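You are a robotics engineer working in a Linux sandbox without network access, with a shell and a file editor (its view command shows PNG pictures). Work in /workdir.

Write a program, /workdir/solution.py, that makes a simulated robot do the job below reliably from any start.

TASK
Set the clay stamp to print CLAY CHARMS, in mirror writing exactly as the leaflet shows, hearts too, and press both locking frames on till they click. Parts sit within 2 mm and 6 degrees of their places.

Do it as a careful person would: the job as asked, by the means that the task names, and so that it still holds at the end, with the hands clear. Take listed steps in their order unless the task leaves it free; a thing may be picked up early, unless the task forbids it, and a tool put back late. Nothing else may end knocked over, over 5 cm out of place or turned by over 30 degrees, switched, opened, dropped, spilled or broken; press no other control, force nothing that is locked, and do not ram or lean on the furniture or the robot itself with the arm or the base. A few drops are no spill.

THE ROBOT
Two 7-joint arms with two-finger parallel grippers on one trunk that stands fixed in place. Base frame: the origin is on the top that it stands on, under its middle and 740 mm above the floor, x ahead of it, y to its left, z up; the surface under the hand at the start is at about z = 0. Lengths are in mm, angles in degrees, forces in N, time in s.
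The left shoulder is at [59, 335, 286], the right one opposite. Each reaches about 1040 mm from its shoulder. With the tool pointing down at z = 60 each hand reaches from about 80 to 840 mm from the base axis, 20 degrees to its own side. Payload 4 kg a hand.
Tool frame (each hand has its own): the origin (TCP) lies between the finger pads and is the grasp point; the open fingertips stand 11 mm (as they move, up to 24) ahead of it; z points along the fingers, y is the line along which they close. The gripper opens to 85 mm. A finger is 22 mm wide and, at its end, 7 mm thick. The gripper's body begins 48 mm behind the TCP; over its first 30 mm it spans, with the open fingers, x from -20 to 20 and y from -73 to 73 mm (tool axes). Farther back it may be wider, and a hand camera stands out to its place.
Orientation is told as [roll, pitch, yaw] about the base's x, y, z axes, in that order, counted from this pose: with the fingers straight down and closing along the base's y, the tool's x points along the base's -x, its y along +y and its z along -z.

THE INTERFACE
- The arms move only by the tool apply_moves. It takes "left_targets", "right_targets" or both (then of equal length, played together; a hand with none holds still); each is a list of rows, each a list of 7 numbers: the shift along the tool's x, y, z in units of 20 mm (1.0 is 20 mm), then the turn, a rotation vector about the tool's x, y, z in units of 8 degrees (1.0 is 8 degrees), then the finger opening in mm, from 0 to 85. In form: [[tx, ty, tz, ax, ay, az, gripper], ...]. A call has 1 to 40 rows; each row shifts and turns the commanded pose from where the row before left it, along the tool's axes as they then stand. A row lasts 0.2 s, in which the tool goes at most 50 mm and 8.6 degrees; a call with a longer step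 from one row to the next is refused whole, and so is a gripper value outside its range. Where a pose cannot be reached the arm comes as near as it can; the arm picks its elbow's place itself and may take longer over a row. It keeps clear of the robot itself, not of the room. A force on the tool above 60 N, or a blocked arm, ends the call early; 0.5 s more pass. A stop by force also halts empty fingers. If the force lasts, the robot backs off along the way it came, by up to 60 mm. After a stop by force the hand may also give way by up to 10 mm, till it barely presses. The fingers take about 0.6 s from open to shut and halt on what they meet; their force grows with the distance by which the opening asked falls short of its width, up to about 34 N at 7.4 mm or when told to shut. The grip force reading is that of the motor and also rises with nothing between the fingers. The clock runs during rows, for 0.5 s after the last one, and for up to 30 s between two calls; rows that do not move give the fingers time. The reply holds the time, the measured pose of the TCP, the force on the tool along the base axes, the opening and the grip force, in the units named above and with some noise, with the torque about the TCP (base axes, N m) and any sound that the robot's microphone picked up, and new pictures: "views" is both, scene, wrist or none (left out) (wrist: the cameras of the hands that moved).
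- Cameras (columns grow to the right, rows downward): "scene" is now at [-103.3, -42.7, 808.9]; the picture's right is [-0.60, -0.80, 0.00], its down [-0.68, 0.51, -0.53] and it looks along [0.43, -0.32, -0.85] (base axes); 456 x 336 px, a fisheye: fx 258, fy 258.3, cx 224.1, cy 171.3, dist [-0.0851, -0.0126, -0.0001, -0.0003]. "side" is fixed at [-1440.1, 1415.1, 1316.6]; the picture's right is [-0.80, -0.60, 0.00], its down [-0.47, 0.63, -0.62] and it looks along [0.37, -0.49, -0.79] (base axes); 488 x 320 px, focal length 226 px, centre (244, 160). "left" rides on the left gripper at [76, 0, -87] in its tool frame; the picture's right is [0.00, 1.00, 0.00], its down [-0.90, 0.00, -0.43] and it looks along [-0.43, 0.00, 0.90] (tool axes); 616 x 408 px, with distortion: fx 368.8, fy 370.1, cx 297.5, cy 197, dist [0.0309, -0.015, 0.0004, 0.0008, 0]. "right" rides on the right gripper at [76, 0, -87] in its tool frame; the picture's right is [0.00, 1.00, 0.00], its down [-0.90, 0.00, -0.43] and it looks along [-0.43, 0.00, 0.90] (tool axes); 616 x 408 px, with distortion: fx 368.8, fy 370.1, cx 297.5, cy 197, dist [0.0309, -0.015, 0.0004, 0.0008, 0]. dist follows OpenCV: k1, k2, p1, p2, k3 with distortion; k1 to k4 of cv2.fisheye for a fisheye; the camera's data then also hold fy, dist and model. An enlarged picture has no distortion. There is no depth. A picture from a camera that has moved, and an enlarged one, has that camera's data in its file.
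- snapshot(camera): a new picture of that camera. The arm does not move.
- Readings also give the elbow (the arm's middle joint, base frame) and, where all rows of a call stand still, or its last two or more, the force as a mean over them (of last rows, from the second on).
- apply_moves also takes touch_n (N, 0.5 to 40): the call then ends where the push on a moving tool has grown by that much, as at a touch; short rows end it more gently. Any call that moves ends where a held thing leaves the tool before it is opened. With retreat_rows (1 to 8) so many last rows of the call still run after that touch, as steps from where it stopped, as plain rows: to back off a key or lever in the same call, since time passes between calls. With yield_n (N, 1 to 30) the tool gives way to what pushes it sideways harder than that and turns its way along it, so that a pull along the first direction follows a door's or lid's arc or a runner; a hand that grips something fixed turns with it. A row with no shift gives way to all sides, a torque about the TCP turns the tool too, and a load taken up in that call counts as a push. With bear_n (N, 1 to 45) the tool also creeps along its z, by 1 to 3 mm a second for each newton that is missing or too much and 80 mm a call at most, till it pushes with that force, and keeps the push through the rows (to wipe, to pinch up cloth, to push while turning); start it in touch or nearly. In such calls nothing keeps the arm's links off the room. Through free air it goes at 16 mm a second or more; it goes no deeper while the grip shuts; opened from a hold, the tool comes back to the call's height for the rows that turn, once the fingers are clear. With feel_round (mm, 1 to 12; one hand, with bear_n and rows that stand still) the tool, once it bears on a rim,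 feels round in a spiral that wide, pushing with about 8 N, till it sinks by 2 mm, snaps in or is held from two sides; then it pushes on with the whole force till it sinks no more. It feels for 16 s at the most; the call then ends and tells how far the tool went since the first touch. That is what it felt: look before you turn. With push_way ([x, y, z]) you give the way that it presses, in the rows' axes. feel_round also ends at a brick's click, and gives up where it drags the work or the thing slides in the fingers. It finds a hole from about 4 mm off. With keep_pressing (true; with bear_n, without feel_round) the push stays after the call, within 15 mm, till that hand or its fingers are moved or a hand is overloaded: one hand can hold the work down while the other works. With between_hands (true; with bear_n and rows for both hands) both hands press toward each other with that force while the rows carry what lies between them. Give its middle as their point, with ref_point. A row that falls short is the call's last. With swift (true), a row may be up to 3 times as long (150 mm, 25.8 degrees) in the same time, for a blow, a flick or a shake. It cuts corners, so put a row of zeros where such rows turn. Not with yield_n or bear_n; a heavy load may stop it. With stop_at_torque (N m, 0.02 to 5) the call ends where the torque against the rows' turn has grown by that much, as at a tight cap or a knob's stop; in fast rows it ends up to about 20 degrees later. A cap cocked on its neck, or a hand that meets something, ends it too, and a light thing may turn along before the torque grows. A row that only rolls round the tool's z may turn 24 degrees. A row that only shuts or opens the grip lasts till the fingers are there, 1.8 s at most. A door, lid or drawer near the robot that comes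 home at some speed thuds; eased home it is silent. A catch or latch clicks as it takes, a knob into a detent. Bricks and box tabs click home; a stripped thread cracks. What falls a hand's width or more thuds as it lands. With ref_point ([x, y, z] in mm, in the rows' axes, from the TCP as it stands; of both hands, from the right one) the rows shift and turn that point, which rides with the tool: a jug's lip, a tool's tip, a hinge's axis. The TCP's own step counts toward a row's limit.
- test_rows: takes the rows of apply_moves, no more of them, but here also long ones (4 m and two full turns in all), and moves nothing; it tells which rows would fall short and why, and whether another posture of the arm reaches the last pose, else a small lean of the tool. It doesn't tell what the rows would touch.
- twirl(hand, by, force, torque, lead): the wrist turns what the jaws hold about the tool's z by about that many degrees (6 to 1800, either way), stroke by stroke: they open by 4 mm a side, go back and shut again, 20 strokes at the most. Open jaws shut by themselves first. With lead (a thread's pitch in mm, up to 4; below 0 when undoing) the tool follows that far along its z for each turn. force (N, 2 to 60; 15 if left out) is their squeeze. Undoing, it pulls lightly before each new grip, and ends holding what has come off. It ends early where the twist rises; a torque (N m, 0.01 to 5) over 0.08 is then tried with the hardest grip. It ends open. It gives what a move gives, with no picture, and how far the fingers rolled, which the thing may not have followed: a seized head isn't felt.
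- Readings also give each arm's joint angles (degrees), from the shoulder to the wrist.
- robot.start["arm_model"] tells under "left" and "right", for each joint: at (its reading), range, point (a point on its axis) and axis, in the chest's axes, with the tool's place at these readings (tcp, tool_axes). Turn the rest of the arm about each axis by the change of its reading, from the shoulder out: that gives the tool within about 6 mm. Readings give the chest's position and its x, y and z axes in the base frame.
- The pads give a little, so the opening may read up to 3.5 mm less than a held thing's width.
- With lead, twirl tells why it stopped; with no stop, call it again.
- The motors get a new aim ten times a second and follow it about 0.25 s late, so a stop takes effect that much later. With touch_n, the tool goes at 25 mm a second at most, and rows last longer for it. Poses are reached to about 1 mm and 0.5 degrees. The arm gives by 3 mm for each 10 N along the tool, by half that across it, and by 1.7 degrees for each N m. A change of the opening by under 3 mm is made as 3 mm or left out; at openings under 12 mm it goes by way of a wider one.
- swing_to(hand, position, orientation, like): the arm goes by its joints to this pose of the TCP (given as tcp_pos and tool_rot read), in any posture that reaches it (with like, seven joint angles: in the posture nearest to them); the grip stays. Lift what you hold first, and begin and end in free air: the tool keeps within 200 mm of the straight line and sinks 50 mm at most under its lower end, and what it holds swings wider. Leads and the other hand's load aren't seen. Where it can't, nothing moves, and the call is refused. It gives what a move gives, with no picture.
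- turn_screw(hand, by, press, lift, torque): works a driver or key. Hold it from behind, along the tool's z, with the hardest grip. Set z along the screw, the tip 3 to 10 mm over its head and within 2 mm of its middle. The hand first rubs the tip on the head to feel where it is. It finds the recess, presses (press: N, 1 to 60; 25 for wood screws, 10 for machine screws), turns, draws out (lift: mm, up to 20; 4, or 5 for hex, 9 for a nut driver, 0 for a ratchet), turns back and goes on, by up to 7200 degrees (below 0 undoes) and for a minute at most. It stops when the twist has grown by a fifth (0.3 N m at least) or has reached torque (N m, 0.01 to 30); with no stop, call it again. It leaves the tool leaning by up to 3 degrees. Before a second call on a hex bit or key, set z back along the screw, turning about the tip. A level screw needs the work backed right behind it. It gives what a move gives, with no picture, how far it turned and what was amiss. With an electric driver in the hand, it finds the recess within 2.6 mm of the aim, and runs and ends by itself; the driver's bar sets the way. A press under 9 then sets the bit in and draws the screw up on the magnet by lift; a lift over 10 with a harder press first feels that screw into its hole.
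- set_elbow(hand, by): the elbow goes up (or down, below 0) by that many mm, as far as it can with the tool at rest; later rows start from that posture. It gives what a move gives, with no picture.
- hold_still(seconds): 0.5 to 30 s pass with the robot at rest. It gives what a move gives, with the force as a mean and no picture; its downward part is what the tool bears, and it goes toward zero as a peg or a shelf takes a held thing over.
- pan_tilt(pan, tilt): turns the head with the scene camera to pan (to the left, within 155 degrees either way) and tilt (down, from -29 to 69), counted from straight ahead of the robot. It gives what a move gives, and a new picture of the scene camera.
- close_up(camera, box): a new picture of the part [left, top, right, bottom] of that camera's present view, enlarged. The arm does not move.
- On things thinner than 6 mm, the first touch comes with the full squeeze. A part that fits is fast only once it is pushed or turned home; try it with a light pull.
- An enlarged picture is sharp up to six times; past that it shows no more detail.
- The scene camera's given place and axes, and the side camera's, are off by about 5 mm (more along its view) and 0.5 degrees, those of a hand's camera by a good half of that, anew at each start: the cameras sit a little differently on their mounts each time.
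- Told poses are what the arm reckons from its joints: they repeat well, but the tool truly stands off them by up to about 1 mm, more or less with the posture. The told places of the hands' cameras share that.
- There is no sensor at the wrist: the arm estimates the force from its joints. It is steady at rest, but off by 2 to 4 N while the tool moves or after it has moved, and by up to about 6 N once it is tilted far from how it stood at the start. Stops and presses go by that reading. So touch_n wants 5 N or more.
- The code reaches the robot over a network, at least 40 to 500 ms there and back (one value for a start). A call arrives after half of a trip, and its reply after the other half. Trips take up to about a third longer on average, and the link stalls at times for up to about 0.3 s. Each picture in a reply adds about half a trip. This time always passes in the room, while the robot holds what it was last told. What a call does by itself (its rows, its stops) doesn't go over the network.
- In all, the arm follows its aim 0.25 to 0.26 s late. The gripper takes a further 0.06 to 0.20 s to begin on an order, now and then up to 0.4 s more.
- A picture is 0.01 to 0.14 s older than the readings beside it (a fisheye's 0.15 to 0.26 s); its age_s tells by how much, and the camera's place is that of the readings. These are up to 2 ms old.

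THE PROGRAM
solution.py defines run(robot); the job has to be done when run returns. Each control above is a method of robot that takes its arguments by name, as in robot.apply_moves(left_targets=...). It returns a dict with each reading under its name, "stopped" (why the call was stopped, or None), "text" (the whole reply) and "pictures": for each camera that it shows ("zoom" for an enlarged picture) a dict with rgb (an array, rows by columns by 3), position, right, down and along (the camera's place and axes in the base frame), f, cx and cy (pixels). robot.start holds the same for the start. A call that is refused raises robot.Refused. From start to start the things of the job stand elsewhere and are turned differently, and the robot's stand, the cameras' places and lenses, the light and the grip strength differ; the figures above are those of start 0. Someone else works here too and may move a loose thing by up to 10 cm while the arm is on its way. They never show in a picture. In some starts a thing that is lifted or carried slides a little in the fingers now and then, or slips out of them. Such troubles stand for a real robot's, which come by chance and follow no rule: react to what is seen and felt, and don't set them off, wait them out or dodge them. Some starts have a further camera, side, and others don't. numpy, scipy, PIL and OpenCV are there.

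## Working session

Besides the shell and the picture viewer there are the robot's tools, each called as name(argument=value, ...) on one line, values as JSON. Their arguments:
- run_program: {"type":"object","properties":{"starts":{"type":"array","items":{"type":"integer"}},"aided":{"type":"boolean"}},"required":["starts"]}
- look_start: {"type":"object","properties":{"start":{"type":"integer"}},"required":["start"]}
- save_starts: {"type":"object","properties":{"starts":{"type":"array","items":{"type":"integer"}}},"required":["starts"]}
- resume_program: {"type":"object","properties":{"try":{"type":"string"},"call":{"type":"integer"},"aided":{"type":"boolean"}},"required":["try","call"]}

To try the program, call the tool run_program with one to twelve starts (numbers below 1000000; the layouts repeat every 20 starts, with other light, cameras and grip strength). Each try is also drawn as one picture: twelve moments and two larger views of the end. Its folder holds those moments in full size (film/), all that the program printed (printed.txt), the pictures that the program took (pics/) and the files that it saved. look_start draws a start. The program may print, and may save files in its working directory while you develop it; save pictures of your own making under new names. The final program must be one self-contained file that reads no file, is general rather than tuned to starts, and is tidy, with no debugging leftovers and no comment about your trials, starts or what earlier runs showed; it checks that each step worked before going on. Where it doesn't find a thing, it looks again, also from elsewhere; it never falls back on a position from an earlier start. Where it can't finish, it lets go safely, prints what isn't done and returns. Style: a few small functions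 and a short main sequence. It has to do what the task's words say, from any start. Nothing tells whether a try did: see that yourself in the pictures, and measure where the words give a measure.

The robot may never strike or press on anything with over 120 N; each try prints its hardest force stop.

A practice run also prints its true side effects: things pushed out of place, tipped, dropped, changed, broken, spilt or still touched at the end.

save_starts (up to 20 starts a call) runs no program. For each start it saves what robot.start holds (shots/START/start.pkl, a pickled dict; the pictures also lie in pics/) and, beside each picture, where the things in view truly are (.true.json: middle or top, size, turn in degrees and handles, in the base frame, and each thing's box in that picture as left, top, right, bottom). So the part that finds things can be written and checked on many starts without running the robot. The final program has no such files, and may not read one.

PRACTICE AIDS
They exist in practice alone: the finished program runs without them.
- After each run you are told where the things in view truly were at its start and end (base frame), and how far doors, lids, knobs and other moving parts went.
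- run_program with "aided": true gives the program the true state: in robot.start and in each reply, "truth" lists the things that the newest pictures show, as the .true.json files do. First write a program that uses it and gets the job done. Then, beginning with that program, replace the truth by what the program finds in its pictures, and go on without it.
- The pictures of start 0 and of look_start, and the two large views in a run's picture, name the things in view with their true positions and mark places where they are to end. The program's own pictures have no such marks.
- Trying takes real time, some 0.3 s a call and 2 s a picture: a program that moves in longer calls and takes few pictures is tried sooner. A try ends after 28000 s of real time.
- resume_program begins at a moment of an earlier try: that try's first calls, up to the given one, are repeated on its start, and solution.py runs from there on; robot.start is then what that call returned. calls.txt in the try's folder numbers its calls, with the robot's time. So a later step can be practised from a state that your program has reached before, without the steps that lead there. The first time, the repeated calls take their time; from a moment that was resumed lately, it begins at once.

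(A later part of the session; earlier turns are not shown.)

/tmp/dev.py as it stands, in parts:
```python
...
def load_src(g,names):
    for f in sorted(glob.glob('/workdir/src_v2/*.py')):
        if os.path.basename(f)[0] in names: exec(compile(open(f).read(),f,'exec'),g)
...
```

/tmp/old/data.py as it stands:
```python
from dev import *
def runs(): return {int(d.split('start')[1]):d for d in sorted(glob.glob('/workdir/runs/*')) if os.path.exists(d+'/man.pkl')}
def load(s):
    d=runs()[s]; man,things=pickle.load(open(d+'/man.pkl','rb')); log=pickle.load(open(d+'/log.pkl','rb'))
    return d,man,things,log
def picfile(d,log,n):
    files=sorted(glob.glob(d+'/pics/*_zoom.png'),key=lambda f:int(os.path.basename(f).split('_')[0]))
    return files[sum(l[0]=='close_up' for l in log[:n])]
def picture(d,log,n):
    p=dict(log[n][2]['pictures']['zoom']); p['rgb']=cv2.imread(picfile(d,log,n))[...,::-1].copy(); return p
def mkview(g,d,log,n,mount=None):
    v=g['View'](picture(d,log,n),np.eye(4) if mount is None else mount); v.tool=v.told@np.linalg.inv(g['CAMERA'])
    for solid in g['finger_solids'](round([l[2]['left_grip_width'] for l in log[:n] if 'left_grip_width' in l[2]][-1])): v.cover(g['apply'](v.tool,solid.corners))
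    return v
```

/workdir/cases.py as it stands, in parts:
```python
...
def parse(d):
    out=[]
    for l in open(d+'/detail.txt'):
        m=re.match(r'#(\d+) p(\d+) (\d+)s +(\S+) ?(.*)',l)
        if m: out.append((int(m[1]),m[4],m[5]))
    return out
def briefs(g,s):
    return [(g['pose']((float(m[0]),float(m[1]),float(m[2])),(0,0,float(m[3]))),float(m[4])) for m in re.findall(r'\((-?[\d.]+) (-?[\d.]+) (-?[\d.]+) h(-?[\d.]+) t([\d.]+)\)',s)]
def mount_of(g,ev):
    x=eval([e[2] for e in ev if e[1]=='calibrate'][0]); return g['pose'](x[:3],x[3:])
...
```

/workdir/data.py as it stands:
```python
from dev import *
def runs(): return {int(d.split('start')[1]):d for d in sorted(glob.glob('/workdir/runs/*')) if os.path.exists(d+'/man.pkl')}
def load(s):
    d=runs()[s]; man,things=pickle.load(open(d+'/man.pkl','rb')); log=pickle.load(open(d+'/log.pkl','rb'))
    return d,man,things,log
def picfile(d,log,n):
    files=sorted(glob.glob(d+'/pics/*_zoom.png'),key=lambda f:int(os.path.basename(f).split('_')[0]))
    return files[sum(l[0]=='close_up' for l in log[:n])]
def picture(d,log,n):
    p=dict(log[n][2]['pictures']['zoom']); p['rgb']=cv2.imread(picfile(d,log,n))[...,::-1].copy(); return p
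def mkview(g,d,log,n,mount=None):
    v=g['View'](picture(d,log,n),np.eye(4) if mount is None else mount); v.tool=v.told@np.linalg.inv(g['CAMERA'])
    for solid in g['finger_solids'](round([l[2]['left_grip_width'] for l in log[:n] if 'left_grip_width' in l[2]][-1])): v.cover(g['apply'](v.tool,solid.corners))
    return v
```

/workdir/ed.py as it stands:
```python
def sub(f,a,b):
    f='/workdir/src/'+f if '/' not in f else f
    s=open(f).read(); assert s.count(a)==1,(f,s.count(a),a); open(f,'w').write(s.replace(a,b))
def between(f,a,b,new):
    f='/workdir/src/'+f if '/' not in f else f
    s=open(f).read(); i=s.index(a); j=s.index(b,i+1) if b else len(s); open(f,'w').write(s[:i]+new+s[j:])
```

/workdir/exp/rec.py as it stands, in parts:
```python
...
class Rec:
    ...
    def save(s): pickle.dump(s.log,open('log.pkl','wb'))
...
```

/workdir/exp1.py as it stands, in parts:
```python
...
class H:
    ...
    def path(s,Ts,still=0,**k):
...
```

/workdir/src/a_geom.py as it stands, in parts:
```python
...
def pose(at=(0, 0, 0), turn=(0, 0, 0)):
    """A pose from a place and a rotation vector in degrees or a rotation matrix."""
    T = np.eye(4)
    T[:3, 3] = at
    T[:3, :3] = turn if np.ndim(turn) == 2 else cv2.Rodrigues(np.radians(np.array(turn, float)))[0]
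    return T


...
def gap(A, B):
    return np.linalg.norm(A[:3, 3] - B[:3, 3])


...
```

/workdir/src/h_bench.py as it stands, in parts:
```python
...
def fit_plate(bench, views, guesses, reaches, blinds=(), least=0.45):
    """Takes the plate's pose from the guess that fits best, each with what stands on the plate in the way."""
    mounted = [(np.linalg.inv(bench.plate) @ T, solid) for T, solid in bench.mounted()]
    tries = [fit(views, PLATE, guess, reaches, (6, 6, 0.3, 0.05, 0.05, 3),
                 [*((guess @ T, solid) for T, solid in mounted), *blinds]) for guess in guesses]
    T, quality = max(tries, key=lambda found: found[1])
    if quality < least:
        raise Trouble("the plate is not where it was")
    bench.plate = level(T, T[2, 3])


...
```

```bash
cd /workdir && grep -A22 "press (32" runs/028_start101/detail.txt | tail -24 | head -8 | cut -c1-150; grep "#51[0-3] \|#52[6-9] " runs/028_start101/detail.txt | cut -c1-150; echo; grep -c "press (8" runs/02[018]*/detail.txt | cut -d_ -f2 | sed 's/.detail.txt//' | tr '\n' ' '; echo; grep -h -B2 -A1 "press (8" runs/028_start10[03]/detail.txt | head -40 | cut -c1-150
```

```text
--
#507 p152 938s press (32,) moved [ 0.3 -0.8 -1.6] force [-9.3, 5.2, 32.1]
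#513 p153 947s fit_plate [-0.6  5.2 -0.   0.1] q0.98
#514 p154 947s seated False q0.40
#515 p155 947s seated False q0.59
#516 p156 947s seated False q0.43
#517 p157 947s seated False q0.36
#518 p158 947s seated False q0.53
#513 p153 947s fit_plate [-0.6  5.2 -0.   0.1] q0.98
#527 p166 953s fit_plate [ 0.1 -3.9  0.2 -0. ] q0.99
#528 p167 953s seated True q0.88
#529 p168 953s seated True q0.80

start20:9 start21:8 start23:8 start25:9 start26:7 start27:6 start28:7 start29:9 start34:0 start38:8 start34:3 start42:8 start44:3 start50:8 start51:8 start52:6 start53:6 start55:3 start56:0 start57:10 start59:7 start100:4 start101:11 start102:12 start103:3 start104:4 start105:11 start106:8 start107:1 start108:12 start109:1 start110:7 start111:6 
#62 p26 122s    stopped: stopped in row 11 (left hand): the force on the tool changed by as much as was asked; the  [-0.6, -1.8, 0.5]
#63 p26 125s    stopped: stopped in row 5 (left hand): it sank and bears again, or is held from two sides; the comm [-0.1, -1.5, 0.3]
#63 p26 125s press (8,) moved [ 0.1 -0.7 -7.7] force [-0.1, -1.5, 0.3]
#63 p26 125s lower True off [-0.2  0.7 -0.2 -0.4  0.  -0.4] force [-0.1, -1.5, 0.3]
--
#176 p48 294s    stopped: stopped in row 11 (left hand): the force on the tool changed by as much as was asked; the  [-0.9, -0.9, -0.3]
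#177 p48 297s    stopped: stopped in row 5 (left hand): it sank and bears again, or is held from two sides; the comm [-1.4, 0.5, 0.6]
#177 p48 297s press (8,) moved [ 0.4  0.  -8.1] force [-1.4, 0.5, 0.6]
#177 p48 297s lower True off [-1.  -0.2  0.1 -0.1 -0.1  0.1] force [-1.4, 0.5, 0.6]
--
#221 p58 361s fit_plate [-0.2  0.3 -0.2  0. ] q0.76
#223 p58 366s    stopped: stopped in row 11 (left hand): the force on the tool changed by as much as was asked; the  [-1.2, -1.2, -1.0]
#224 p58 383s press (8,) moved [-0.3  0.  -8. ] force [-1.1, 0.2, 6.9]
#224 p58 383s lower True off [ 0.4 -0.5  0.1 -0.  -0.5 -0.3] force [-1.1, 0.2, 6.9]
--
#298 p73 494s    stopped: stopped in row 11 (left hand): the force on the tool changed by as much as was asked; the  [-0.5, -0.8, -0.1]
#299 p73 500s    stopped: stopped in row 5 (left hand): it sank and bears again, or is held from two sides; the comm [0.1, -1.0, 0.6]
#299 p73 500s press (8,) moved [-1.2  0.9 -8.4] force [0.1, -1.0, 0.6]
#299 p73 500s lower True off [ 0.9 -0.3 -0.2  0.2  0.3 -0. ] force [0.1, -1.0, 0.6]
--
#101 p32 220s    stopped: stopped in row 11 (left hand): the force on the tool changed by as much as was asked; the  [1.0, -0.5, 0.1]
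#102 p32 225s    stopped: stopped in row 5 (left hand): it sank and bears again, or is held from two sides; the comm [1.5, 0.4, 1.8]
#102 p32 225s press (8,) moved [ 0.4  0.8 -8.7] force [1.5, 0.4, 1.8]
#102 p32 225s lower True off [-0.3  0.2 -0.2  0.4 -0.  -0.2] force [1.5, 0.4, 1.8]
--
#195 p52 403s fit_plate [ 0.2 -0.4  0.1 -0.1] q0.83
#197 p52 409s    stopped: stopped in row 11 (left hand): the force on the tool changed by as much as was asked; the  [-1.1, 0.2, 0.7]
#198 p52 427s press (8,) moved [-0.4 -0.7 -8.1] force [0.9, -1.5, 7.6]
#198 p52 427s lower True off [-0.1  0.9 -0.6  0.3  0.5 -0.9] force [0.9, -1.5, 7.6]
--
#347 p81 721s    stopped: stopped in row 11 (left hand): the force on the tool changed by as much as was asked; the  [-0.1, -0.3, -0.1]
#348 p81 726s    stopped: stopped in row 5 (left hand): it sank and bears again, or is held from two sides; the comm [0.9, -1.6, 1.7]
#348 p81 726s press (8,) moved [-0.8 -0.3 -8.6] force [0.9, -1.6, 1.7]
#348 p81 726s lower True off [ 0.4  0.  -0.3  0.1  0.4 -0.1] force [0.9, -1.6, 1.7]
```

```bash
cd /workdir && export OMP_NUM_THREADS=1 && cat > t57.py <<'E'
from cases import *
g={}; load_src(g,'abcdefghi'); pose=g['pose']
rows=[]
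for d in sorted(glob.glob('runs/028_*')+glob.glob('runs/02[01]_*')):
    if not os.path.exists(d+'/log.pkl'): continue
    log=pickle.load(open(d+'/log.pkl','rb')); ev=parse(d); pressed=None; kind=None
    for n,what,rest in ev:
        if what=='plan_stamp': kind='S' if 'direct=True' in rest else None; slot=eval(rest[:6]); target=briefs(g,rest)[-1][0]
        if what=='plan_frame': kind='F' if 'direct=True' in rest else None; slot=(int(rest[0]) if rest[0]!='N' else -1,-1); target=briefs(g,rest)[-1][0]
        if what=='press' and rest.startswith('(8'): pressed=n
        if what=='lower' and kind:
            off=np.array(re.search(r'off \[(.*?)\]',rest)[1].split(),float)
            tool=g['told_pose'](log[n][2],'left')
            w=target[:3,:3]@off[:3]
            if pressed==n:
                t0=g['told_pose'](log[n-1][2],'left'); mv=tool[:3,3]-t0[:3,3]; dt=log[n][2]['t']-log[n-1][2]['t']
            else: mv=np.zeros(3); dt=0
            spin=g['heading'](tool@g['DOWN'])
            rows.append((int(d.split('start')[1]),kind=='S',pressed==n,rest.startswith('True'),*w,*mv,spin,dt,*slot,off[5]))
R=np.array(rows,float); np.save('t57.npy',R)
for k,name in ((1,'stamp'),(0,'frame')):
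    A=R[R[:,1]==k]; print(name,len(A),'pressed',A[:,2].mean().round(2),'fail',(A[:,3]==0).sum())
    for lo in (0,90,180,270):
        B=A[np.abs((A[:,10]-lo+180)%360-180)<45]
        P=B[B[:,2]==1]
        if len(B): print('  spin',lo,len(B),'pressed %.2f'%B[:,2].mean(),'off',B[:,4:7].mean(0),B[:,4:7].std(0),'| moved',P[:,7:10].mean(0) if len(P) else '',P[:,7:10].std(0) if len(P) else '', 'dt %.1f'%P[:,11].mean() if len(P) else '')
A=R[R[:,1]==1]
for r in (0,1): print([round(A[(A[:,12]==r)&(A[:,13]==c),2].mean(),2) for c in range(6)])
P=A[A[:,2]==1]; print(np.histogram(-P[:,9],bins=[-1,1,3,5,6,7,8,9,10,12])[0], np.histogram(P[:,11],bins=[0,2.5,3.5,5,7,10,15,30])[0])
E
python t57.py
```

```text
stamp 376 pressed 0.56 fail 3
  spin 0 172 pressed 0.51 off [ 0.25 -0.03  0.1 ] [0.59 0.36 0.74] | moved [-0.21  0.21 -8.27] [0.76 0.43 0.52] dt 8.7
  spin 180 204 pressed 0.60 off [-0.33 -0.06 -0.1 ] [0.57 0.36 0.98] | moved [-0.58  0.17 -8.25] [0.69 0.52 1.13] dt 8.0
frame 24 pressed 0.12 fail 0
  spin 0 14 pressed 0.07 off [ 0.34 -0.06  1.44] [0.63 0.35 1.01] | moved [ -3.5  -1.5 -11.2] [0. 0. 0.] dt 5.7
  spin 180 10 pressed 0.20 off [ 0.06 -0.12  1.54] [0.38 0.46 0.74] | moved [-0.45 -1.15 -5.55] [0.35 0.05 0.85] dt 10.2
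[np.float64(0.67), np.float64(0.71), np.float64(0.5), np.float64(0.55), np.float64(0.52), np.float64(0.48)]
[np.float64(0.45), np.float64(0.5), np.float64(0.58), np.float64(0.48), np.float64(0.71), np.float64(0.52)]
[  1   1   0   0   1  41 149  12   4] [ 2 45 43 45 13  4 57]
```

```bash
cd /workdir && python - <<'E'
from ed import *
sub('h_bench.py','''    """Takes the plate's pose from the guess that fits best, each with what stands on the plate in the way."""''',
'''    """Takes the plate's pose from the guess that fits best; of two about as good, the one where it has not moved."""''')
sub('h_bench.py','''    T, quality = max(tries, key=lambda found: found[1])
    if quality < least:''','''    T, quality = max(tries, key=lambda found: found[1] - 0.02 * min(gap(found[0], bench.plate), 5))
    if quality < least:''')
E
export OMP_NUM_THREADS=1; cat > t58.py <<'E'
from cases import *
g={}; load_src(g,'abcdefghi'); pose=g['pose']
for d in sorted(glob.glob('runs/028_*')):
    log=pickle.load(open(d+'/log.pkl','rb')); ev=parse(d); mount=mount_of(g,ev)
    n0=[e[0] for e in ev if e[1]=='press'][-1]; n=[e[0] for e in ev if e[1]=='fit_plate' and e[0]>n0][0]
    P=briefs(g,[e[2] for e in ev if e[1]=='plan_frame'][-1])[-1][0]
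    b=g['Bench'].__new__(g['Bench']); b.filled=set(g['SLOTS']); b.locked={0,1}
    if P[0,0]>0: P=P@pose(turn=(0,0,180))
    b.plate=g['level'](P@pose((0,26,0)),9); before=b.plate
    v=mkview(g,d,log,n,mount)
    g['fit_plate'](b,[v],g['shifted'](b.plate,(-4,0,4),(-3,0,3)),(3,2,1.5,1))
    print(d,g['twist'](before,b.plate).round(1)[[0,1,5]],[e[2] for e in ev if e[0]==n and e[1]=='fit_plate'],[g['frame_seated'](b,v,r) for r in (0,1)])
E
python t58.py; python build.py all exp/rec.py
```

```text
runs/028_start100 [-0.2  0.3 -0. ] ['[ 0.3  0.4  0.  -0. ] q0.99'] [np.True_, np.True_]
runs/028_start101 [-0.  -0.   0.1] ['[-0.6  5.2 -0.   0.1] q0.98'] [np.True_, np.True_]
runs/028_start102 [-0.1  0.4 -0.1] ['[-0.8  0.9  0.1  0. ] q0.99'] [np.True_, np.True_]
runs/028_start103 [-0.1  0.1 -0. ] ['[ 0.2 -0.3  0.1 -0. ] q0.99'] [np.True_, np.True_]
runs/028_start104 [ 0.2 -0.2 -0. ] ['[-1.   1.   0.1  0. ] q0.99'] [np.True_, np.True_]
runs/028_start105 [-0.2  0.3  0. ] ['[-0.   0.6  0.1 -0. ] q0.99'] [np.True_, np.True_]
runs/028_start106 [ 0.  -0.2 -0. ] ['[-0.2 -0.   0.1 -0. ] q0.99'] [np.True_, np.True_]
runs/028_start107 [-0.1  0.3 -0.2] ['[-0.4  0.4  0.1  0.1] q0.97'] [np.True_, np.True_]
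runs/028_start108 [-0.4  0.2  0. ] ['[-0.3  0.4 -0.1  0.1] q0.96'] [np.True_, np.True_]
runs/028_start109 [ 0.1 -0.1 -0. ] ['[-0.3  0.4  0.1  0. ] q0.99'] [np.True_, np.True_]
runs/028_start110 [-0.1  0.1 -0.1] ['[-0.3  0.6  0.   0. ] q0.99'] [np.True_, np.True_]
runs/028_start111 [-0.2  0.  -0. ] ['[-0.6  0.8  0.1  0. ] q0.92'] [np.True_, np.True_]
1525 lines
```

run_program(starts=[112,113,114,115,116,117,118,119,134,138,145,157], aided=false)

```text
start 112: the program ran to its end; ended at 1098 s after 591 calls; force stops 0; side effects: none; picture: runs/029_start112/film.png
truly, at the start (base frame, mm): steel stamp plate middle [470.0, -40.0, 22.0], turned -180.0 degrees; heart stamp middle [677.0, -43.0, 23.0], turned -158.0 degrees; letter c stamp middle [193.0, -115.0, 23.0], turned 171.0 degrees; letter l stamp middle [135.0, 60.0, 23.0], turned 51.0 degrees; letter y stamp middle [831.0, -32.0, 23.0], turned 124.0 degrees; letter c stamp middle [274.0, 59.0, 23.0], turned -40.0 degrees; letter h stamp middle [823.0, 103.0, 23.0], turned 169.0 degrees; letter a stamp middle [625.0, -53.0, 23.0], turned -159.0 degrees; letter r stamp middle [556.0, -213.0, 10.0], turned -162.0 degrees; letter m stamp middle [649.0, 55.0, 23.0], turned -155.0 degrees; letter s stamp middle [104.0, -19.0, 23.0], turned -12.0 degrees; locking frame middle [470.0, -145.0, 14.0], turned -180.0 degrees; locking frame middle [470.0, 70.0, 14.0], turned -180.0 degrees; stamp ware board middle [470.0, -30.0, 5.0], turned -180.0 degrees; letter t stamp middle [250.0, -100.0, 23.0], turned -6.0 degrees; letter e stamp middle [690.0, -100.0, 23.0], turned 171.0 degrees
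truly, at the end (base frame, mm): steel stamp plate middle [471.0, -40.0, 22.0], turned 180.0 degrees; letter c stamp middle [412.0, -15.0, 31.0], turned -180.0 degrees; letter y stamp middle [506.0, -67.0, 31.0], turned -180.0 degrees; letter h stamp middle [436.0, -15.0, 31.0], turned -180.0 degrees; letter a stamp middle [459.0, -15.0, 31.0], turned -180.0 degrees; letter r stamp middle [483.0, -15.0, 31.0], turned -180.0 degrees; letter m stamp middle [506.0, -15.0, 31.0], turned -180.0 degrees; locking frame middle [471.0, -66.0, 32.0], turned 180.0 degrees; locking frame middle [471.0, -14.0, 32.0], turned -180.0 degrees; stamp ware board middle [470.0, -30.0, 5.0], turned -180.0 degrees; letter e stamp middle [690.0, -100.0, 23.0], turned 171.0 degrees; letter t stamp middle [250.0, -100.0, 23.0], turned -6.0 degrees
Interrupted: stopped in row 1 (left hand): the held thing left the tool; the commanded pose is now the measured one
Interrupted: the grip missed
Interrupted: a stamp is not where it was
calls 592 pics 178 sim 1098 real 2023

start 113: the program ran to its end; ended at 944 s after 543 calls; force stops 0; side effects: none; picture: runs/029_start113/film.png
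truly, at the start (base frame, mm): steel stamp plate middle [470.0, -40.0, 22.0], turned -180.0 degrees; heart stamp middle [641.0, 74.0, 23.0], turned -20.0 degrees; letter c stamp middle [141.0, 84.0, 23.0], turned -130.0 degrees; letter l stamp middle [198.0, 61.0, 23.0], turned -141.0 degrees; letter a stamp middle [598.0, -3.0, 23.0], turned -124.0 degrees; letter y stamp middle [748.0, -46.0, 23.0], turned -61.0 degrees; heart stamp middle [283.0, -167.0, 23.0], turned 15.0 degrees; letter c stamp middle [304.0, 117.0, 23.0], turned 123.0 degrees; letter h stamp middle [734.0, 101.0, 23.0], turned 151.0 degrees; letter a stamp middle [616.0, -119.0, 23.0], turned -56.0 degrees; letter r stamp middle [117.0, 26.0, 23.0], turned -29.0 degrees; letter m stamp middle [590.0, 45.0, 23.0], turned 126.0 degrees; letter s stamp middle [369.0, 154.0, 11.0], turned 159.0 degrees; locking frame middle [469.0, -182.0, 14.0], turned 136.0 degrees; locking frame middle [470.0, 70.0, 14.0], turned -180.0 degrees; stamp ware board middle [470.0, -30.0, 5.0], turned -180.0 degrees
truly, at the end (base frame, mm): steel stamp plate middle [471.0, -42.0, 22.0], turned -180.0 degrees; heart stamp middle [530.0, -68.0, 31.0], turned 180.0 degrees; letter c stamp middle [412.0, -16.0, 31.0], turned -180.0 degrees; letter a stamp middle [483.0, -67.0, 31.0], turned -180.0 degrees; letter y stamp middle [506.0, -67.0, 31.0], turned -180.0 degrees; letter h stamp middle [436.0, -16.0, 31.0], turned -180.0 degrees; letter a stamp middle [459.0, -16.0, 31.0], turned -180.0 degrees; letter r stamp middle [482.0, -16.0, 31.0], turned -180.0 degrees; letter m stamp middle [506.0, -16.0, 31.0], turned -180.0 degrees; letter s stamp middle [529.0, -16.0, 31.0], turned -180.0 degrees; locking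 frame middle [471.0, -68.0, 32.0], turned -180.0 degrees; locking frame middle [471.0, -16.0, 32.0], turned -180.0 degrees; stamp ware board middle [470.0, -31.0, 5.0], turned -180.0 degrees; letter t stamp middle [250.0, -101.0, 23.0], turned -6.0 degrees
Interrupted: stopped in row 4 (left hand): the held thing left the tool; the commanded pose is now the measured one
Interrupted: stopped in row 1 (left hand): the held thing left the tool; the commanded pose is now the measured one
calls 544 pics 154 sim 944 real 1798

start 114: the program ran to its end; ended at 1000 s after 516 calls; force stops 0; side effects: none; picture: runs/029_start114/film.png
truly, at the start (base frame, mm): steel stamp plate middle [495.0, -49.0, 22.0], turned 10.0 degrees; heart stamp middle [670.0, 51.0, 23.0], turned 4.0 degrees; letter c stamp middle [361.0, -10.0, 23.0], turned -4.0 degrees; letter l stamp middle [160.0, -92.0, 23.0], turned 0.0 degrees; letter a stamp middle [639.0, -125.0, 23.0], turned -105.0 degrees; letter y stamp middle [794.0, -156.0, 23.0], turned -158.0 degrees; heart stamp middle [383.0, 151.0, 12.0], turned 13.0 degrees; letter c stamp middle [210.0, -12.0, 23.0], turned -53.0 degrees; letter h stamp middle [839.0, 60.0, 23.0], turned -153.0 degrees; letter a stamp middle [687.0, -55.0, 23.0], turned 52.0 degrees; letter r stamp middle [434.0, 117.0, 23.0], turned -176.0 degrees; letter m stamp middle [602.0, 69.0, 23.0], turned -10.0 degrees; letter s stamp middle [142.0, -16.0, 23.0], turned 139.0 degrees; locking frame middle [470.0, -145.0, 14.0], turned -180.0 degrees; locking frame middle [470.0, 70.0, 14.0], turned -180.0 degrees; stamp ware board middle [470.0, -30.0, 5.0], turned -180.0 degrees
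truly, at the end (base frame, mm): steel stamp plate middle [495.0, -49.0, 22.0], turned 10.0 degrees; heart stamp middle [557.0, -64.0, 31.0], turned -170.0 degrees; letter c stamp middle [465.0, -81.0, 31.0], turned -169.0 degrees; letter a stamp middle [511.0, -72.0, 31.0], turned -170.0 degrees; heart stamp middle [442.0, -85.0, 31.0], turned -169.0 degrees; letter c stamp middle [433.0, -34.0, 31.0], turned -170.0 degrees; letter h stamp middle [456.0, -30.0, 31.0], turned -170.0 degrees; letter a stamp middle [479.0, -25.0, 31.0], turned -170.0 degrees; letter r stamp middle [502.0, -21.0, 31.0], turned -170.0 degrees; letter m stamp middle [525.0, -17.0, 31.0], turned -170.0 degrees; locking frame middle [500.0, -75.0, 32.0], turned -170.0 degrees; locking frame middle [491.0, -24.0, 32.0], turned -170.0 degrees; stamp ware board middle [470.0, -30.0, 5.0], turned -180.0 degrees; letter e stamp middle [690.0, -100.0, 23.0], turned 171.0 degrees; letter t stamp middle [250.0, -100.0, 23.0], turned -6.0 degrees
calls 517 pics 140 sim 1000 real 1699

start 115: the program ran to its end; ended at 839 s after 486 calls; force stops 0; side effects: none; picture: runs/029_start115/film.png
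truly, at the start (base frame, mm): steel stamp plate middle [470.0, -40.0, 22.0], turned 180.0 degrees; heart stamp middle [678.0, -32.0, 23.0], turned -105.0 degrees; letter c stamp middle [136.0, -52.0, 23.0], turned -174.0 degrees; letter l stamp middle [200.0, 7.0, 23.0], turned -30.0 degrees; letter a stamp middle [589.0, -4.0, 23.0], turned 124.0 degrees; letter y stamp middle [735.0, -157.0, 23.0], turned 65.0 degrees; heart stamp middle [115.0, 17.0, 23.0], turned -19.0 degrees; letter c stamp middle [303.0, 36.0, 23.0], turned 147.0 degrees; letter h stamp middle [792.0, 27.0, 23.0], turned 57.0 degrees; letter a stamp middle [663.0, 8.0, 23.0], turned 169.0 degrees; letter m stamp middle [595.0, 76.0, 23.0], turned -134.0 degrees; letter s stamp middle [468.0, 152.0, 11.0], turned 150.0 degrees; locking frame middle [408.0, -189.0, 13.0], turned -54.0 degrees; locking frame middle [470.0, 70.0, 14.0], turned -180.0 degrees; stamp ware board middle [470.0, -30.0, 5.0], turned 180.0 degrees; letter t stamp middle [250.0, -100.0, 23.0], turned -6.0 degrees
truly, at the end (base frame, mm): steel stamp plate middle [471.0, -41.0, 22.0], turned 180.0 degrees; letter c stamp middle [413.0, -15.0, 31.0], turned 180.0 degrees; letter a stamp middle [483.0, -67.0, 31.0], turned -180.0 degrees; letter y stamp middle [507.0, -67.0, 31.0], turned 180.0 degrees; letter h stamp middle [436.0, -15.0, 31.0], turned 0.0 degrees; letter a stamp middle [460.0, -15.0, 31.0], turned 180.0 degrees; letter r stamp middle [483.0, -15.0, 31.0], turned 180.0 degrees; letter m stamp middle [506.0, -15.0, 31.0], turned 180.0 degrees; letter s stamp middle [530.0, -15.0, 31.0], turned 180.0 degrees; locking frame middle [471.0, -67.0, 32.0], turned 0.0 degrees; locking frame middle [471.0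, -15.0, 32.0], turned 180.0 degrees; stamp ware board middle [470.0, -30.0, 5.0], turned 180.0 degrees; letter e stamp middle [690.0, -100.0, 23.0], turned 171.0 degrees; letter t stamp middle [250.0, -100.0, 23.0], turned -6.0 degrees
calls 487 pics 137 sim 838 real 1736

start 116: the program ran to its end; ended at 770 s after 448 calls; force stops 0; side effects: none; picture: runs/029_start116/film.png
truly, at the start (base frame, mm): steel stamp plate middle [472.0, -43.0, 22.0], turned -179.0 degrees; heart stamp middle [662.0, -55.0, 23.0], turned -40.0 degrees; letter c stamp middle [146.0, -29.0, 23.0], turned -111.0 degrees; letter l stamp middle [351.0, -63.0, 23.0], turned 21.0 degrees; letter a stamp middle [607.0, -8.0, 23.0], turned -65.0 degrees; letter y stamp middle [849.0, -98.0, 23.0], turned -5.0 degrees; letter c stamp middle [225.0, -151.0, 23.0], turned -27.0 degrees; letter h stamp middle [723.0, 72.0, 23.0], turned 176.0 degrees; letter a stamp middle [682.0, -11.0, 23.0], turned -180.0 degrees; letter r stamp middle [301.0, 55.0, 23.0], turned 1.0 degrees; letter m stamp middle [605.0, -75.0, 23.0], turned 47.0 degrees; letter s stamp middle [265.0, 0.0, 23.0], turned -118.0 degrees; locking frame middle [543.0, -166.0, 14.0], turned 154.0 degrees; locking frame middle [470.0, 67.0, 14.0], turned -179.0 degrees; stamp ware board middle [471.0, -33.0, 5.0], turned -179.0 degrees; letter t stamp middle [253.0, -107.0, 23.0], turned -5.0 degrees
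truly, at the end (base frame, mm): steel stamp plate middle [473.0, -43.0, 22.0], turned -179.0 degrees; heart stamp middle [532.0, -68.0, 31.0], turned -179.0 degrees; letter c stamp middle [414.0, -18.0, 31.0], turned -179.0 degrees; letter l stamp middle [461.0, -70.0, 31.0], turned -179.0 degrees; letter a stamp middle [485.0, -69.0, 31.0], turned -179.0 degrees; letter y stamp middle [508.0, -69.0, 31.0], turned -179.0 degrees; letter h stamp middle [437.0, -18.0, 31.0], turned -179.0 degrees; letter a stamp middle [460.0, -17.0, 31.0], turned -178.0 degrees; letter r stamp middle [484.0, -17.0, 31.0], turned -178.0 degrees; letter m stamp middle [507.0, -17.0, 31.0], turned -179.0 degrees; locking frame middle [473.0, -69.0, 32.0], turned -179.0 degrees; locking frame middle [472.0, -17.0, 32.0], turned -179.0 degrees; stamp ware board middle [472.0, -33.0, 5.0], turned -179.0 degrees; letter t stamp middle [253.0, -107.0, 23.0], turned -5.0 degrees
calls 449 pics 130 sim 770 real 1446

start 117: the program ran to its end; ended at 991 s after 542 calls; force stops 0; side effects: none; picture: runs/029_start117/film.png
truly, at the start (base frame, mm): steel stamp plate middle [470.0, -40.0, 22.0], turned 180.0 degrees; heart stamp middle [652.0, -21.0, 23.0], turned 113.0 degrees; letter l stamp middle [125.0, -77.0, 23.0], turned -128.0 degrees; letter a stamp middle [611.0, -50.0, 23.0], turned -15.0 degrees; letter y stamp middle [731.0, -171.0, 23.0], turned -71.0 degrees; heart stamp middle [324.0, 142.0, 10.0], turned -25.0 degrees; letter c stamp middle [314.0, -35.0, 23.0], turned -113.0 degrees; letter h stamp middle [834.0, 30.0, 23.0], turned -152.0 degrees; letter a stamp middle [625.0, -100.0, 23.0], turned -173.0 degrees; letter r stamp middle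 [309.0, -206.0, 11.0], turned 23.0 degrees; letter m stamp middle [626.0, 54.0, 23.0], turned -40.0 degrees; letter s stamp middle [125.0, 117.0, 23.0], turned -102.0 degrees; locking frame middle [470.0, -145.0, 14.0], turned -180.0 degrees; locking frame middle [470.0, 70.0, 14.0], turned -180.0 degrees; letter t stamp middle [250.0, -100.0, 23.0], turned -6.0 degrees; stamp ware board middle [470.0, -30.0, 5.0], turned 180.0 degrees
truly, at the end (base frame, mm): steel stamp plate middle [471.0, -41.0, 22.0], turned -180.0 degrees; heart stamp middle [530.0, -67.0, 31.0], turned -180.0 degrees; letter c stamp middle [412.0, -15.0, 31.0], turned -180.0 degrees; letter a stamp middle [483.0, -67.0, 31.0], turned -180.0 degrees; letter y stamp middle [506.0, -67.0, 31.0], turned -180.0 degrees; heart stamp middle [412.0, -67.0, 31.0], turned -180.0 degrees; letter c stamp middle [435.0, -67.0, 31.0], turned -180.0 degrees; letter h stamp middle [435.0, -15.0, 31.0], turned 180.0 degrees; letter a stamp middle [459.0, -15.0, 31.0], turned -180.0 degrees; letter r stamp middle [482.0, -15.0, 31.0], turned -180.0 degrees; letter m stamp middle [506.0, -15.0, 31.0], turned 180.0 degrees; locking frame middle [471.0, -67.0, 32.0], turned -180.0 degrees; locking frame middle [471.0, -15.0, 32.0], turned -180.0 degrees; stamp ware board middle [470.0, -30.0, 5.0], turned -180.0 degrees; letter t stamp middle [250.0, -100.0, 23.0], turned -6.0 degrees; letter e stamp middle [690.0, -100.0, 23.0], turned 171.0 degrees
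calls 543 pics 145 sim 991 real 1833

start 118: the program ran to its end; ended at 900 s after 530 calls; force stops 0; side effects: none; picture: runs/029_start118/film.png
truly, at the start (base frame, mm): steel stamp plate middle [545.0, -26.0, 22.0], turned -5.0 degrees; heart stamp middle [728.0, 32.0, 23.0], turned -94.0 degrees; letter c stamp middle [202.0, 34.0, 23.0], turned 9.0 degrees; letter l stamp middle [140.0, -16.0, 23.0], turned -1.0 degrees; letter a stamp middle [723.0, -50.0, 23.0], turned -155.0 degrees; letter y stamp middle [883.0, -25.0, 23.0], turned -70.0 degrees; heart stamp middle [193.0, -55.0, 23.0], turned 9.0 degrees; letter c stamp middle [365.0, -32.0, 23.0], turned 90.0 degrees; letter h stamp middle [806.0, 72.0, 23.0], turned -166.0 degrees; letter a stamp middle [681.0, -23.0, 23.0], turned -158.0 degrees; letter r stamp middle [384.0, -205.0, 10.0], turned -158.0 degrees; letter m stamp middle [675.0, 40.0, 23.0], turned 0.0 degrees; letter s stamp middle [406.0, -35.0, 23.0], turned 82.0 degrees; locking frame middle [574.0, -178.0, 14.0], turned -31.0 degrees; locking frame middle [520.0, 70.0, 14.0], turned -180.0 degrees; stamp ware board middle [520.0, -30.0, 5.0], turned -180.0 degrees
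truly, at the end (base frame, mm): steel stamp plate middle [546.0, -27.0, 22.0], turned -5.0 degrees; heart stamp middle [602.0, -58.0, 31.0], turned 175.0 degrees; letter c stamp middle [490.0, 5.0, 31.0], turned 174.0 degrees; letter a stamp middle [536.0, 0.0, 31.0], turned 175.0 degrees; letter c stamp middle [509.0, -49.0, 31.0], turned 174.0 degrees; letter h stamp middle [514.0, 3.0, 31.0], turned 175.0 degrees; letter a stamp middle [555.0, -54.0, 31.0], turned 174.0 degrees; letter r stamp middle [560.0, -2.0, 31.0], turned 175.0 degrees; letter m stamp middle [583.0, -4.0, 31.0], turned 174.0 degrees; letter s stamp middle [607.0, -6.0, 31.0], turned -5.0 degrees; locking frame middle [544.0, -52.0, 32.0], turned -5.0 degrees; locking frame middle [548.0, -1.0, 32.0], turned 175.0 degrees; stamp ware board middle [520.0, -30.0, 5.0], turned -180.0 degrees; letter t stamp middle [300.0, -100.0, 23.0], turned -6.0 degrees
calls 531 pics 148 sim 900 real 1794

start 119: the program ran to its end; ended at 775 s after 491 calls; force stops 0; side effects: none; picture: runs/029_start119/film.png
truly, at the start (base frame, mm): steel stamp plate middle [471.0, -37.0, 22.0], turned -180.0 degrees; letter c stamp middle [124.0, 47.0, 23.0], turned 160.0 degrees; letter l stamp middle [319.0, 152.0, 12.0], turned 11.0 degrees; letter a stamp middle [501.0, -119.0, 23.0], turned 165.0 degrees; letter y stamp middle [747.0, -57.0, 23.0], turned 97.0 degrees; heart stamp middle [187.0, -85.0, 23.0], turned 154.0 degrees; letter c stamp middle [125.0, -54.0, 23.0], turned -43.0 degrees; letter h stamp middle [783.0, 40.0, 23.0], turned -126.0 degrees; letter a stamp middle [626.0, -15.0, 23.0], turned 105.0 degrees; letter r stamp middle [336.0, 35.0, 23.0], turned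 169.0 degrees; letter m stamp middle [599.0, 28.0, 23.0], turned 7.0 degrees; letter s stamp middle [212.0, 61.0, 23.0], turned -151.0 degrees; locking frame middle [380.0, -170.0, 14.0], turned 18.0 degrees; locking frame middle [471.0, 73.0, 14.0], turned -180.0 degrees; stamp ware board middle [471.0, -27.0, 5.0], turned -180.0 degrees; letter e stamp middle [691.0, -97.0, 23.0], turned 171.0 degrees
truly, at the end (base frame, mm): steel stamp plate middle [471.0, -38.0, 22.0], turned -180.0 degrees; letter c stamp middle [413.0, -12.0, 31.0], turned -180.0 degrees; letter l stamp middle [460.0, -64.0, 31.0], turned -180.0 degrees; letter a stamp middle [483.0, -64.0, 31.0], turned -180.0 degrees; letter h stamp middle [436.0, -12.0, 31.0], turned 180.0 degrees; letter a stamp middle [459.0, -12.0, 31.0], turned -180.0 degrees; letter r stamp middle [483.0, -12.0, 31.0], turned 180.0 degrees; letter m stamp middle [506.0, -12.0, 31.0], turned 180.0 degrees; locking frame middle [471.0, -64.0, 32.0], turned 0.0 degrees; locking frame middle [471.0, -12.0, 32.0], turned -180.0 degrees; stamp ware board middle [471.0, -27.0, 5.0], turned -180.0 degrees; letter t stamp middle [251.0, -97.0, 23.0], turned -6.0 degrees; letter e stamp middle [691.0, -97.0, 23.0], turned 171.0 degrees
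calls 492 pics 136 sim 775 real 1474

start 134: the program ran to its end; ended at 883 s after 540 calls; force stops 0; side effects: none; picture: runs/029_start134/film.png
truly, at the start (base frame, mm): steel stamp plate middle [495.0, -49.0, 22.0], turned 10.0 degrees; heart stamp middle [670.0, 51.0, 23.0], turned 4.0 degrees; letter c stamp middle [361.0, -10.0, 23.0], turned -4.0 degrees; letter l stamp middle [160.0, -92.0, 23.0], turned 0.0 degrees; letter a stamp middle [639.0, -125.0, 23.0], turned -105.0 degrees; letter y stamp middle [794.0, -156.0, 23.0], turned -158.0 degrees; heart stamp middle [383.0, 151.0, 12.0], turned 13.0 degrees; letter c stamp middle [210.0, -12.0, 23.0], turned -53.0 degrees; letter h stamp middle [839.0, 60.0, 23.0], turned -153.0 degrees; letter a stamp middle [687.0, -55.0, 23.0], turned 52.0 degrees; letter r stamp middle [434.0, 117.0, 23.0], turned -176.0 degrees; letter m stamp middle [602.0, 69.0, 23.0], turned -10.0 degrees; letter s stamp middle [142.0, -16.0, 23.0], turned 139.0 degrees; locking frame middle [470.0, -145.0, 14.0], turned -180.0 degrees; locking frame middle [470.0, 70.0, 14.0], turned -180.0 degrees; letter t stamp middle [250.0, -100.0, 23.0], turned -6.0 degrees
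truly, at the end (base frame, mm): steel stamp plate middle [495.0, -50.0, 22.0], turned 10.0 degrees; letter y stamp middle [535.0, -69.0, 31.0], turned -169.0 degrees; heart stamp middle [442.0, -86.0, 31.0], turned -170.0 degrees; letter c stamp middle [433.0, -35.0, 31.0], turned -170.0 degrees; letter h stamp middle [456.0, -30.0, 31.0], turned -170.0 degrees; letter a stamp middle [479.0, -26.0, 31.0], turned -170.0 degrees; letter r stamp middle [503.0, -22.0, 31.0], turned -170.0 degrees; letter m stamp middle [525.0, -18.0, 31.0], turned -170.0 degrees; locking frame middle [500.0, -75.0, 32.0], turned -170.0 degrees; locking frame middle [491.0, -24.0, 32.0], turned -170.0 degrees; stamp ware board middle [470.0, -30.0, 5.0], turned -180.0 degrees; letter e stamp middle [690.0, -100.0, 23.0], turned 171.0 degrees; letter t stamp middle [250.0, -100.0, 23.0], turned -6.0 degrees
calls 541 pics 148 sim 883 real 1798

start 138: the program ran to its end; ended at 961 s after 577 calls; force stops 0; side effects: none; picture: runs/029_start138/film.png
truly, at the start (base frame, mm): steel stamp plate middle [545.0, -26.0, 22.0], turned -5.0 degrees; heart stamp middle [728.0, 32.0, 23.0], turned -94.0 degrees; letter c stamp middle [202.0, 34.0, 23.0], turned 9.0 degrees; letter l stamp middle [140.0, -16.0, 23.0], turned -1.0 degrees; letter a stamp middle [723.0, -50.0, 23.0], turned -155.0 degrees; letter y stamp middle [883.0, -25.0, 23.0], turned -70.0 degrees; heart stamp middle [193.0, -55.0, 23.0], turned 9.0 degrees; letter c stamp middle [365.0, -32.0, 23.0], turned 90.0 degrees; letter h stamp middle [806.0, 72.0, 23.0], turned -166.0 degrees; letter a stamp middle [681.0, -23.0, 23.0], turned -158.0 degrees; letter r stamp middle [384.0, -205.0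, 10.0], turned -158.0 degrees; letter m stamp middle [675.0, 40.0, 23.0], turned 0.0 degrees; letter s stamp middle [406.0, -35.0, 23.0], turned 82.0 degrees; locking frame middle [574.0, -178.0, 14.0], turned -31.0 degrees; locking frame middle [520.0, 70.0, 14.0], turned -180.0 degrees; letter t stamp middle [300.0, -100.0, 23.0], turned -6.0 degrees
truly, at the end (base frame, mm): steel stamp plate middle [547.0, -26.0, 22.0], turned -5.0 degrees; heart stamp middle [603.0, -58.0, 31.0], turned 175.0 degrees; letter c stamp middle [491.0, 5.0, 31.0], turned 175.0 degrees; letter a stamp middle [538.0, 1.0, 31.0], turned 175.0 degrees; letter y stamp middle [579.0, -55.0, 31.0], turned 174.0 degrees; letter c stamp middle [509.0, -49.0, 31.0], turned 175.0 degrees; letter h stamp middle [514.0, 3.0, 31.0], turned 174.0 degrees; letter a stamp middle [556.0, -53.0, 31.0], turned 174.0 degrees; letter r stamp middle [561.0, -1.0, 31.0], turned 175.0 degrees; letter m stamp middle [584.0, -4.0, 31.0], turned 175.0 degrees; letter s stamp middle [608.0, -6.0, 31.0], turned -6.0 degrees; locking frame middle [544.0, -52.0, 32.0], turned -6.0 degrees; locking frame middle [549.0, 0.0, 32.0], turned 174.0 degrees; stamp ware board middle [521.0, -30.0, 5.0], turned -180.0 degrees; letter t stamp middle [301.0, -100.0, 23.0], turned -6.0 degrees
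truly, parts that move: brown carton left bottom flap turns from 90 (shut) to 0 (open) degrees: 0 at the start, 0 to 0 on the way, 0 at the end
Interrupted: the plate is not where it was
calls 578 pics 157 sim 961 real 1795

start 145: the program ran to its end; ended at 723 s after 462 calls; force stops 0; side effects: none; picture: runs/029_start145/film.png
truly, at the start (base frame, mm): steel stamp plate middle [473.0, -36.0, 22.0], turned -179.0 degrees; heart stamp middle [678.0, 15.0, 23.0], turned 124.0 degrees; letter c stamp middle [297.0, -157.0, 23.0], turned 60.0 degrees; letter l stamp middle [183.0, 42.0, 23.0], turned -104.0 degrees; letter a stamp middle [623.0, -1.0, 23.0], turned 105.0 degrees; letter y stamp middle [811.0, -88.0, 23.0], turned 45.0 degrees; heart stamp middle [188.0, -27.0, 23.0], turned 148.0 degrees; letter c stamp middle [184.0, -122.0, 23.0], turned 70.0 degrees; letter h stamp middle [814.0, 51.0, 23.0], turned 27.0 degrees; letter a stamp middle [661.0, -44.0, 23.0], turned -38.0 degrees; letter r stamp middle [451.0, 122.0, 23.0], turned -128.0 degrees; letter m stamp middle [676.0, 75.0, 23.0], turned 140.0 degrees; locking frame middle [440.0, -185.0, 13.0], turned 53.0 degrees; locking frame middle [471.0, 74.0, 14.0], turned -179.0 degrees; stamp ware board middle [473.0, -26.0, 5.0], turned -179.0 degrees; letter t stamp middle [255.0, -101.0, 23.0], turned -5.0 degrees
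truly, at the end (base frame, mm): steel stamp plate middle [475.0, -36.0, 22.0], turned -179.0 degrees; heart stamp middle [534.0, -61.0, 31.0], turned -179.0 degrees; letter a stamp middle [487.0, -62.0, 31.0], turned -179.0 degrees; letter c stamp middle [415.0, -11.0, 31.0], turned -179.0 degrees; letter h stamp middle [439.0, -11.0, 31.0], turned 1.0 degrees; letter a stamp middle [462.0, -10.0, 31.0], turned -179.0 degrees; letter r stamp middle [486.0, -10.0, 31.0], turned -179.0 degrees; letter m stamp middle [509.0, -10.0, 31.0], turned -178.0 degrees; locking frame middle [475.0, -62.0, 32.0], turned 1.0 degrees; locking frame middle [474.0, -10.0, 32.0], turned -179.0 degrees; stamp ware board middle [474.0, -26.0, 5.0], turned -179.0 degrees; letter t stamp middle [255.0, -101.0, 23.0], turned -5.0 degrees
truly, parts that move: brown carton left wall turns from 90 (shut) to 0 (open) degrees: 2 at the start, 2 to 2 on the way, 2 at the end; brown carton back wall turns from 90 (shut) to 0 (open) degrees: 178 at the start, 178 to 178 on the way, 178 at the end
calls 463 pics 136 sim 722 real 1501

start 157: the program ran to its end; ended at 1480 s after 663 calls; force stops 0; side effects: none; picture: runs/029_start157/film.png
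truly, at the start (base frame, mm): steel stamp plate middle [470.0, -40.0, 22.0], turned 180.0 degrees; heart stamp middle [652.0, -21.0, 23.0], turned 113.0 degrees; letter c stamp middle [194.0, -83.0, 23.0], turned -97.0 degrees; letter l stamp middle [125.0, -77.0, 23.0], turned -128.0 degrees; letter a stamp middle [611.0, -50.0, 23.0], turned -15.0 degrees; letter y stamp middle [731.0, -171.0, 23.0], turned -71.0 degrees; heart stamp middle [324.0, 142.0, 10.0], turned -25.0 degrees; letter c stamp middle [314.0, -35.0, 23.0], turned -113.0 degrees; letter h stamp middle [834.0, 30.0, 23.0], turned -152.0 degrees; letter a stamp middle [625.0, -100.0, 23.0], turned -173.0 degrees; letter r stamp middle [309.0, -206.0, 11.0], turned 23.0 degrees; letter m stamp middle [626.0, 54.0, 23.0], turned -40.0 degrees; letter s stamp middle [125.0, 117.0, 23.0], turned -102.0 degrees; locking frame middle [470.0, -145.0, 14.0], turned -180.0 degrees; locking frame middle [470.0, 70.0, 14.0], turned -180.0 degrees; stamp ware board middle [470.0, -30.0, 5.0], turned 180.0 degrees
truly, at the end (base frame, mm): steel stamp plate middle [471.0, -41.0, 22.0], turned 180.0 degrees; letter c stamp middle [413.0, -15.0, 31.0], turned 180.0 degrees; letter a stamp middle [483.0, -67.0, 31.0], turned -180.0 degrees; letter y stamp middle [506.0, -67.0, 31.0], turned 180.0 degrees; heart stamp middle [413.0, -67.0, 31.0], turned 180.0 degrees; letter c stamp middle [436.0, -67.0, 31.0], turned 180.0 degrees; letter h stamp middle [436.0, -15.0, 31.0], turned 180.0 degrees; letter a stamp middle [460.0, -15.0, 31.0], turned 180.0 degrees; letter r stamp middle [483.0, -15.0, 31.0], turned 180.0 degrees; letter m stamp middle [506.0, -15.0, 31.0], turned -180.0 degrees; locking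 frame middle [471.0, -67.0, 32.0], turned -180.0 degrees; locking frame middle [471.0, -15.0, 32.0], turned -180.0 degrees; stamp ware board middle [470.0, -30.0, 5.0], turned -180.0 degrees; letter e stamp middle [690.0, -100.0, 23.0], turned 171.0 degrees; letter t stamp middle [250.0, -100.0, 23.0], turned -6.0 degrees
truly, parts that move: door lever turns from 0 (shut) to 40 (open) degrees: -0 at the start, -0 to -0 on the way, -0 at the end
Interrupted: stopped in row 5 (left hand): the held thing left the tool; the commanded pose is now the measured one
Interrupted: a stamp is not where it was
Interrupted: a stamp is not where it was
calls 664 pics 181 sim 1480 real 2484
```

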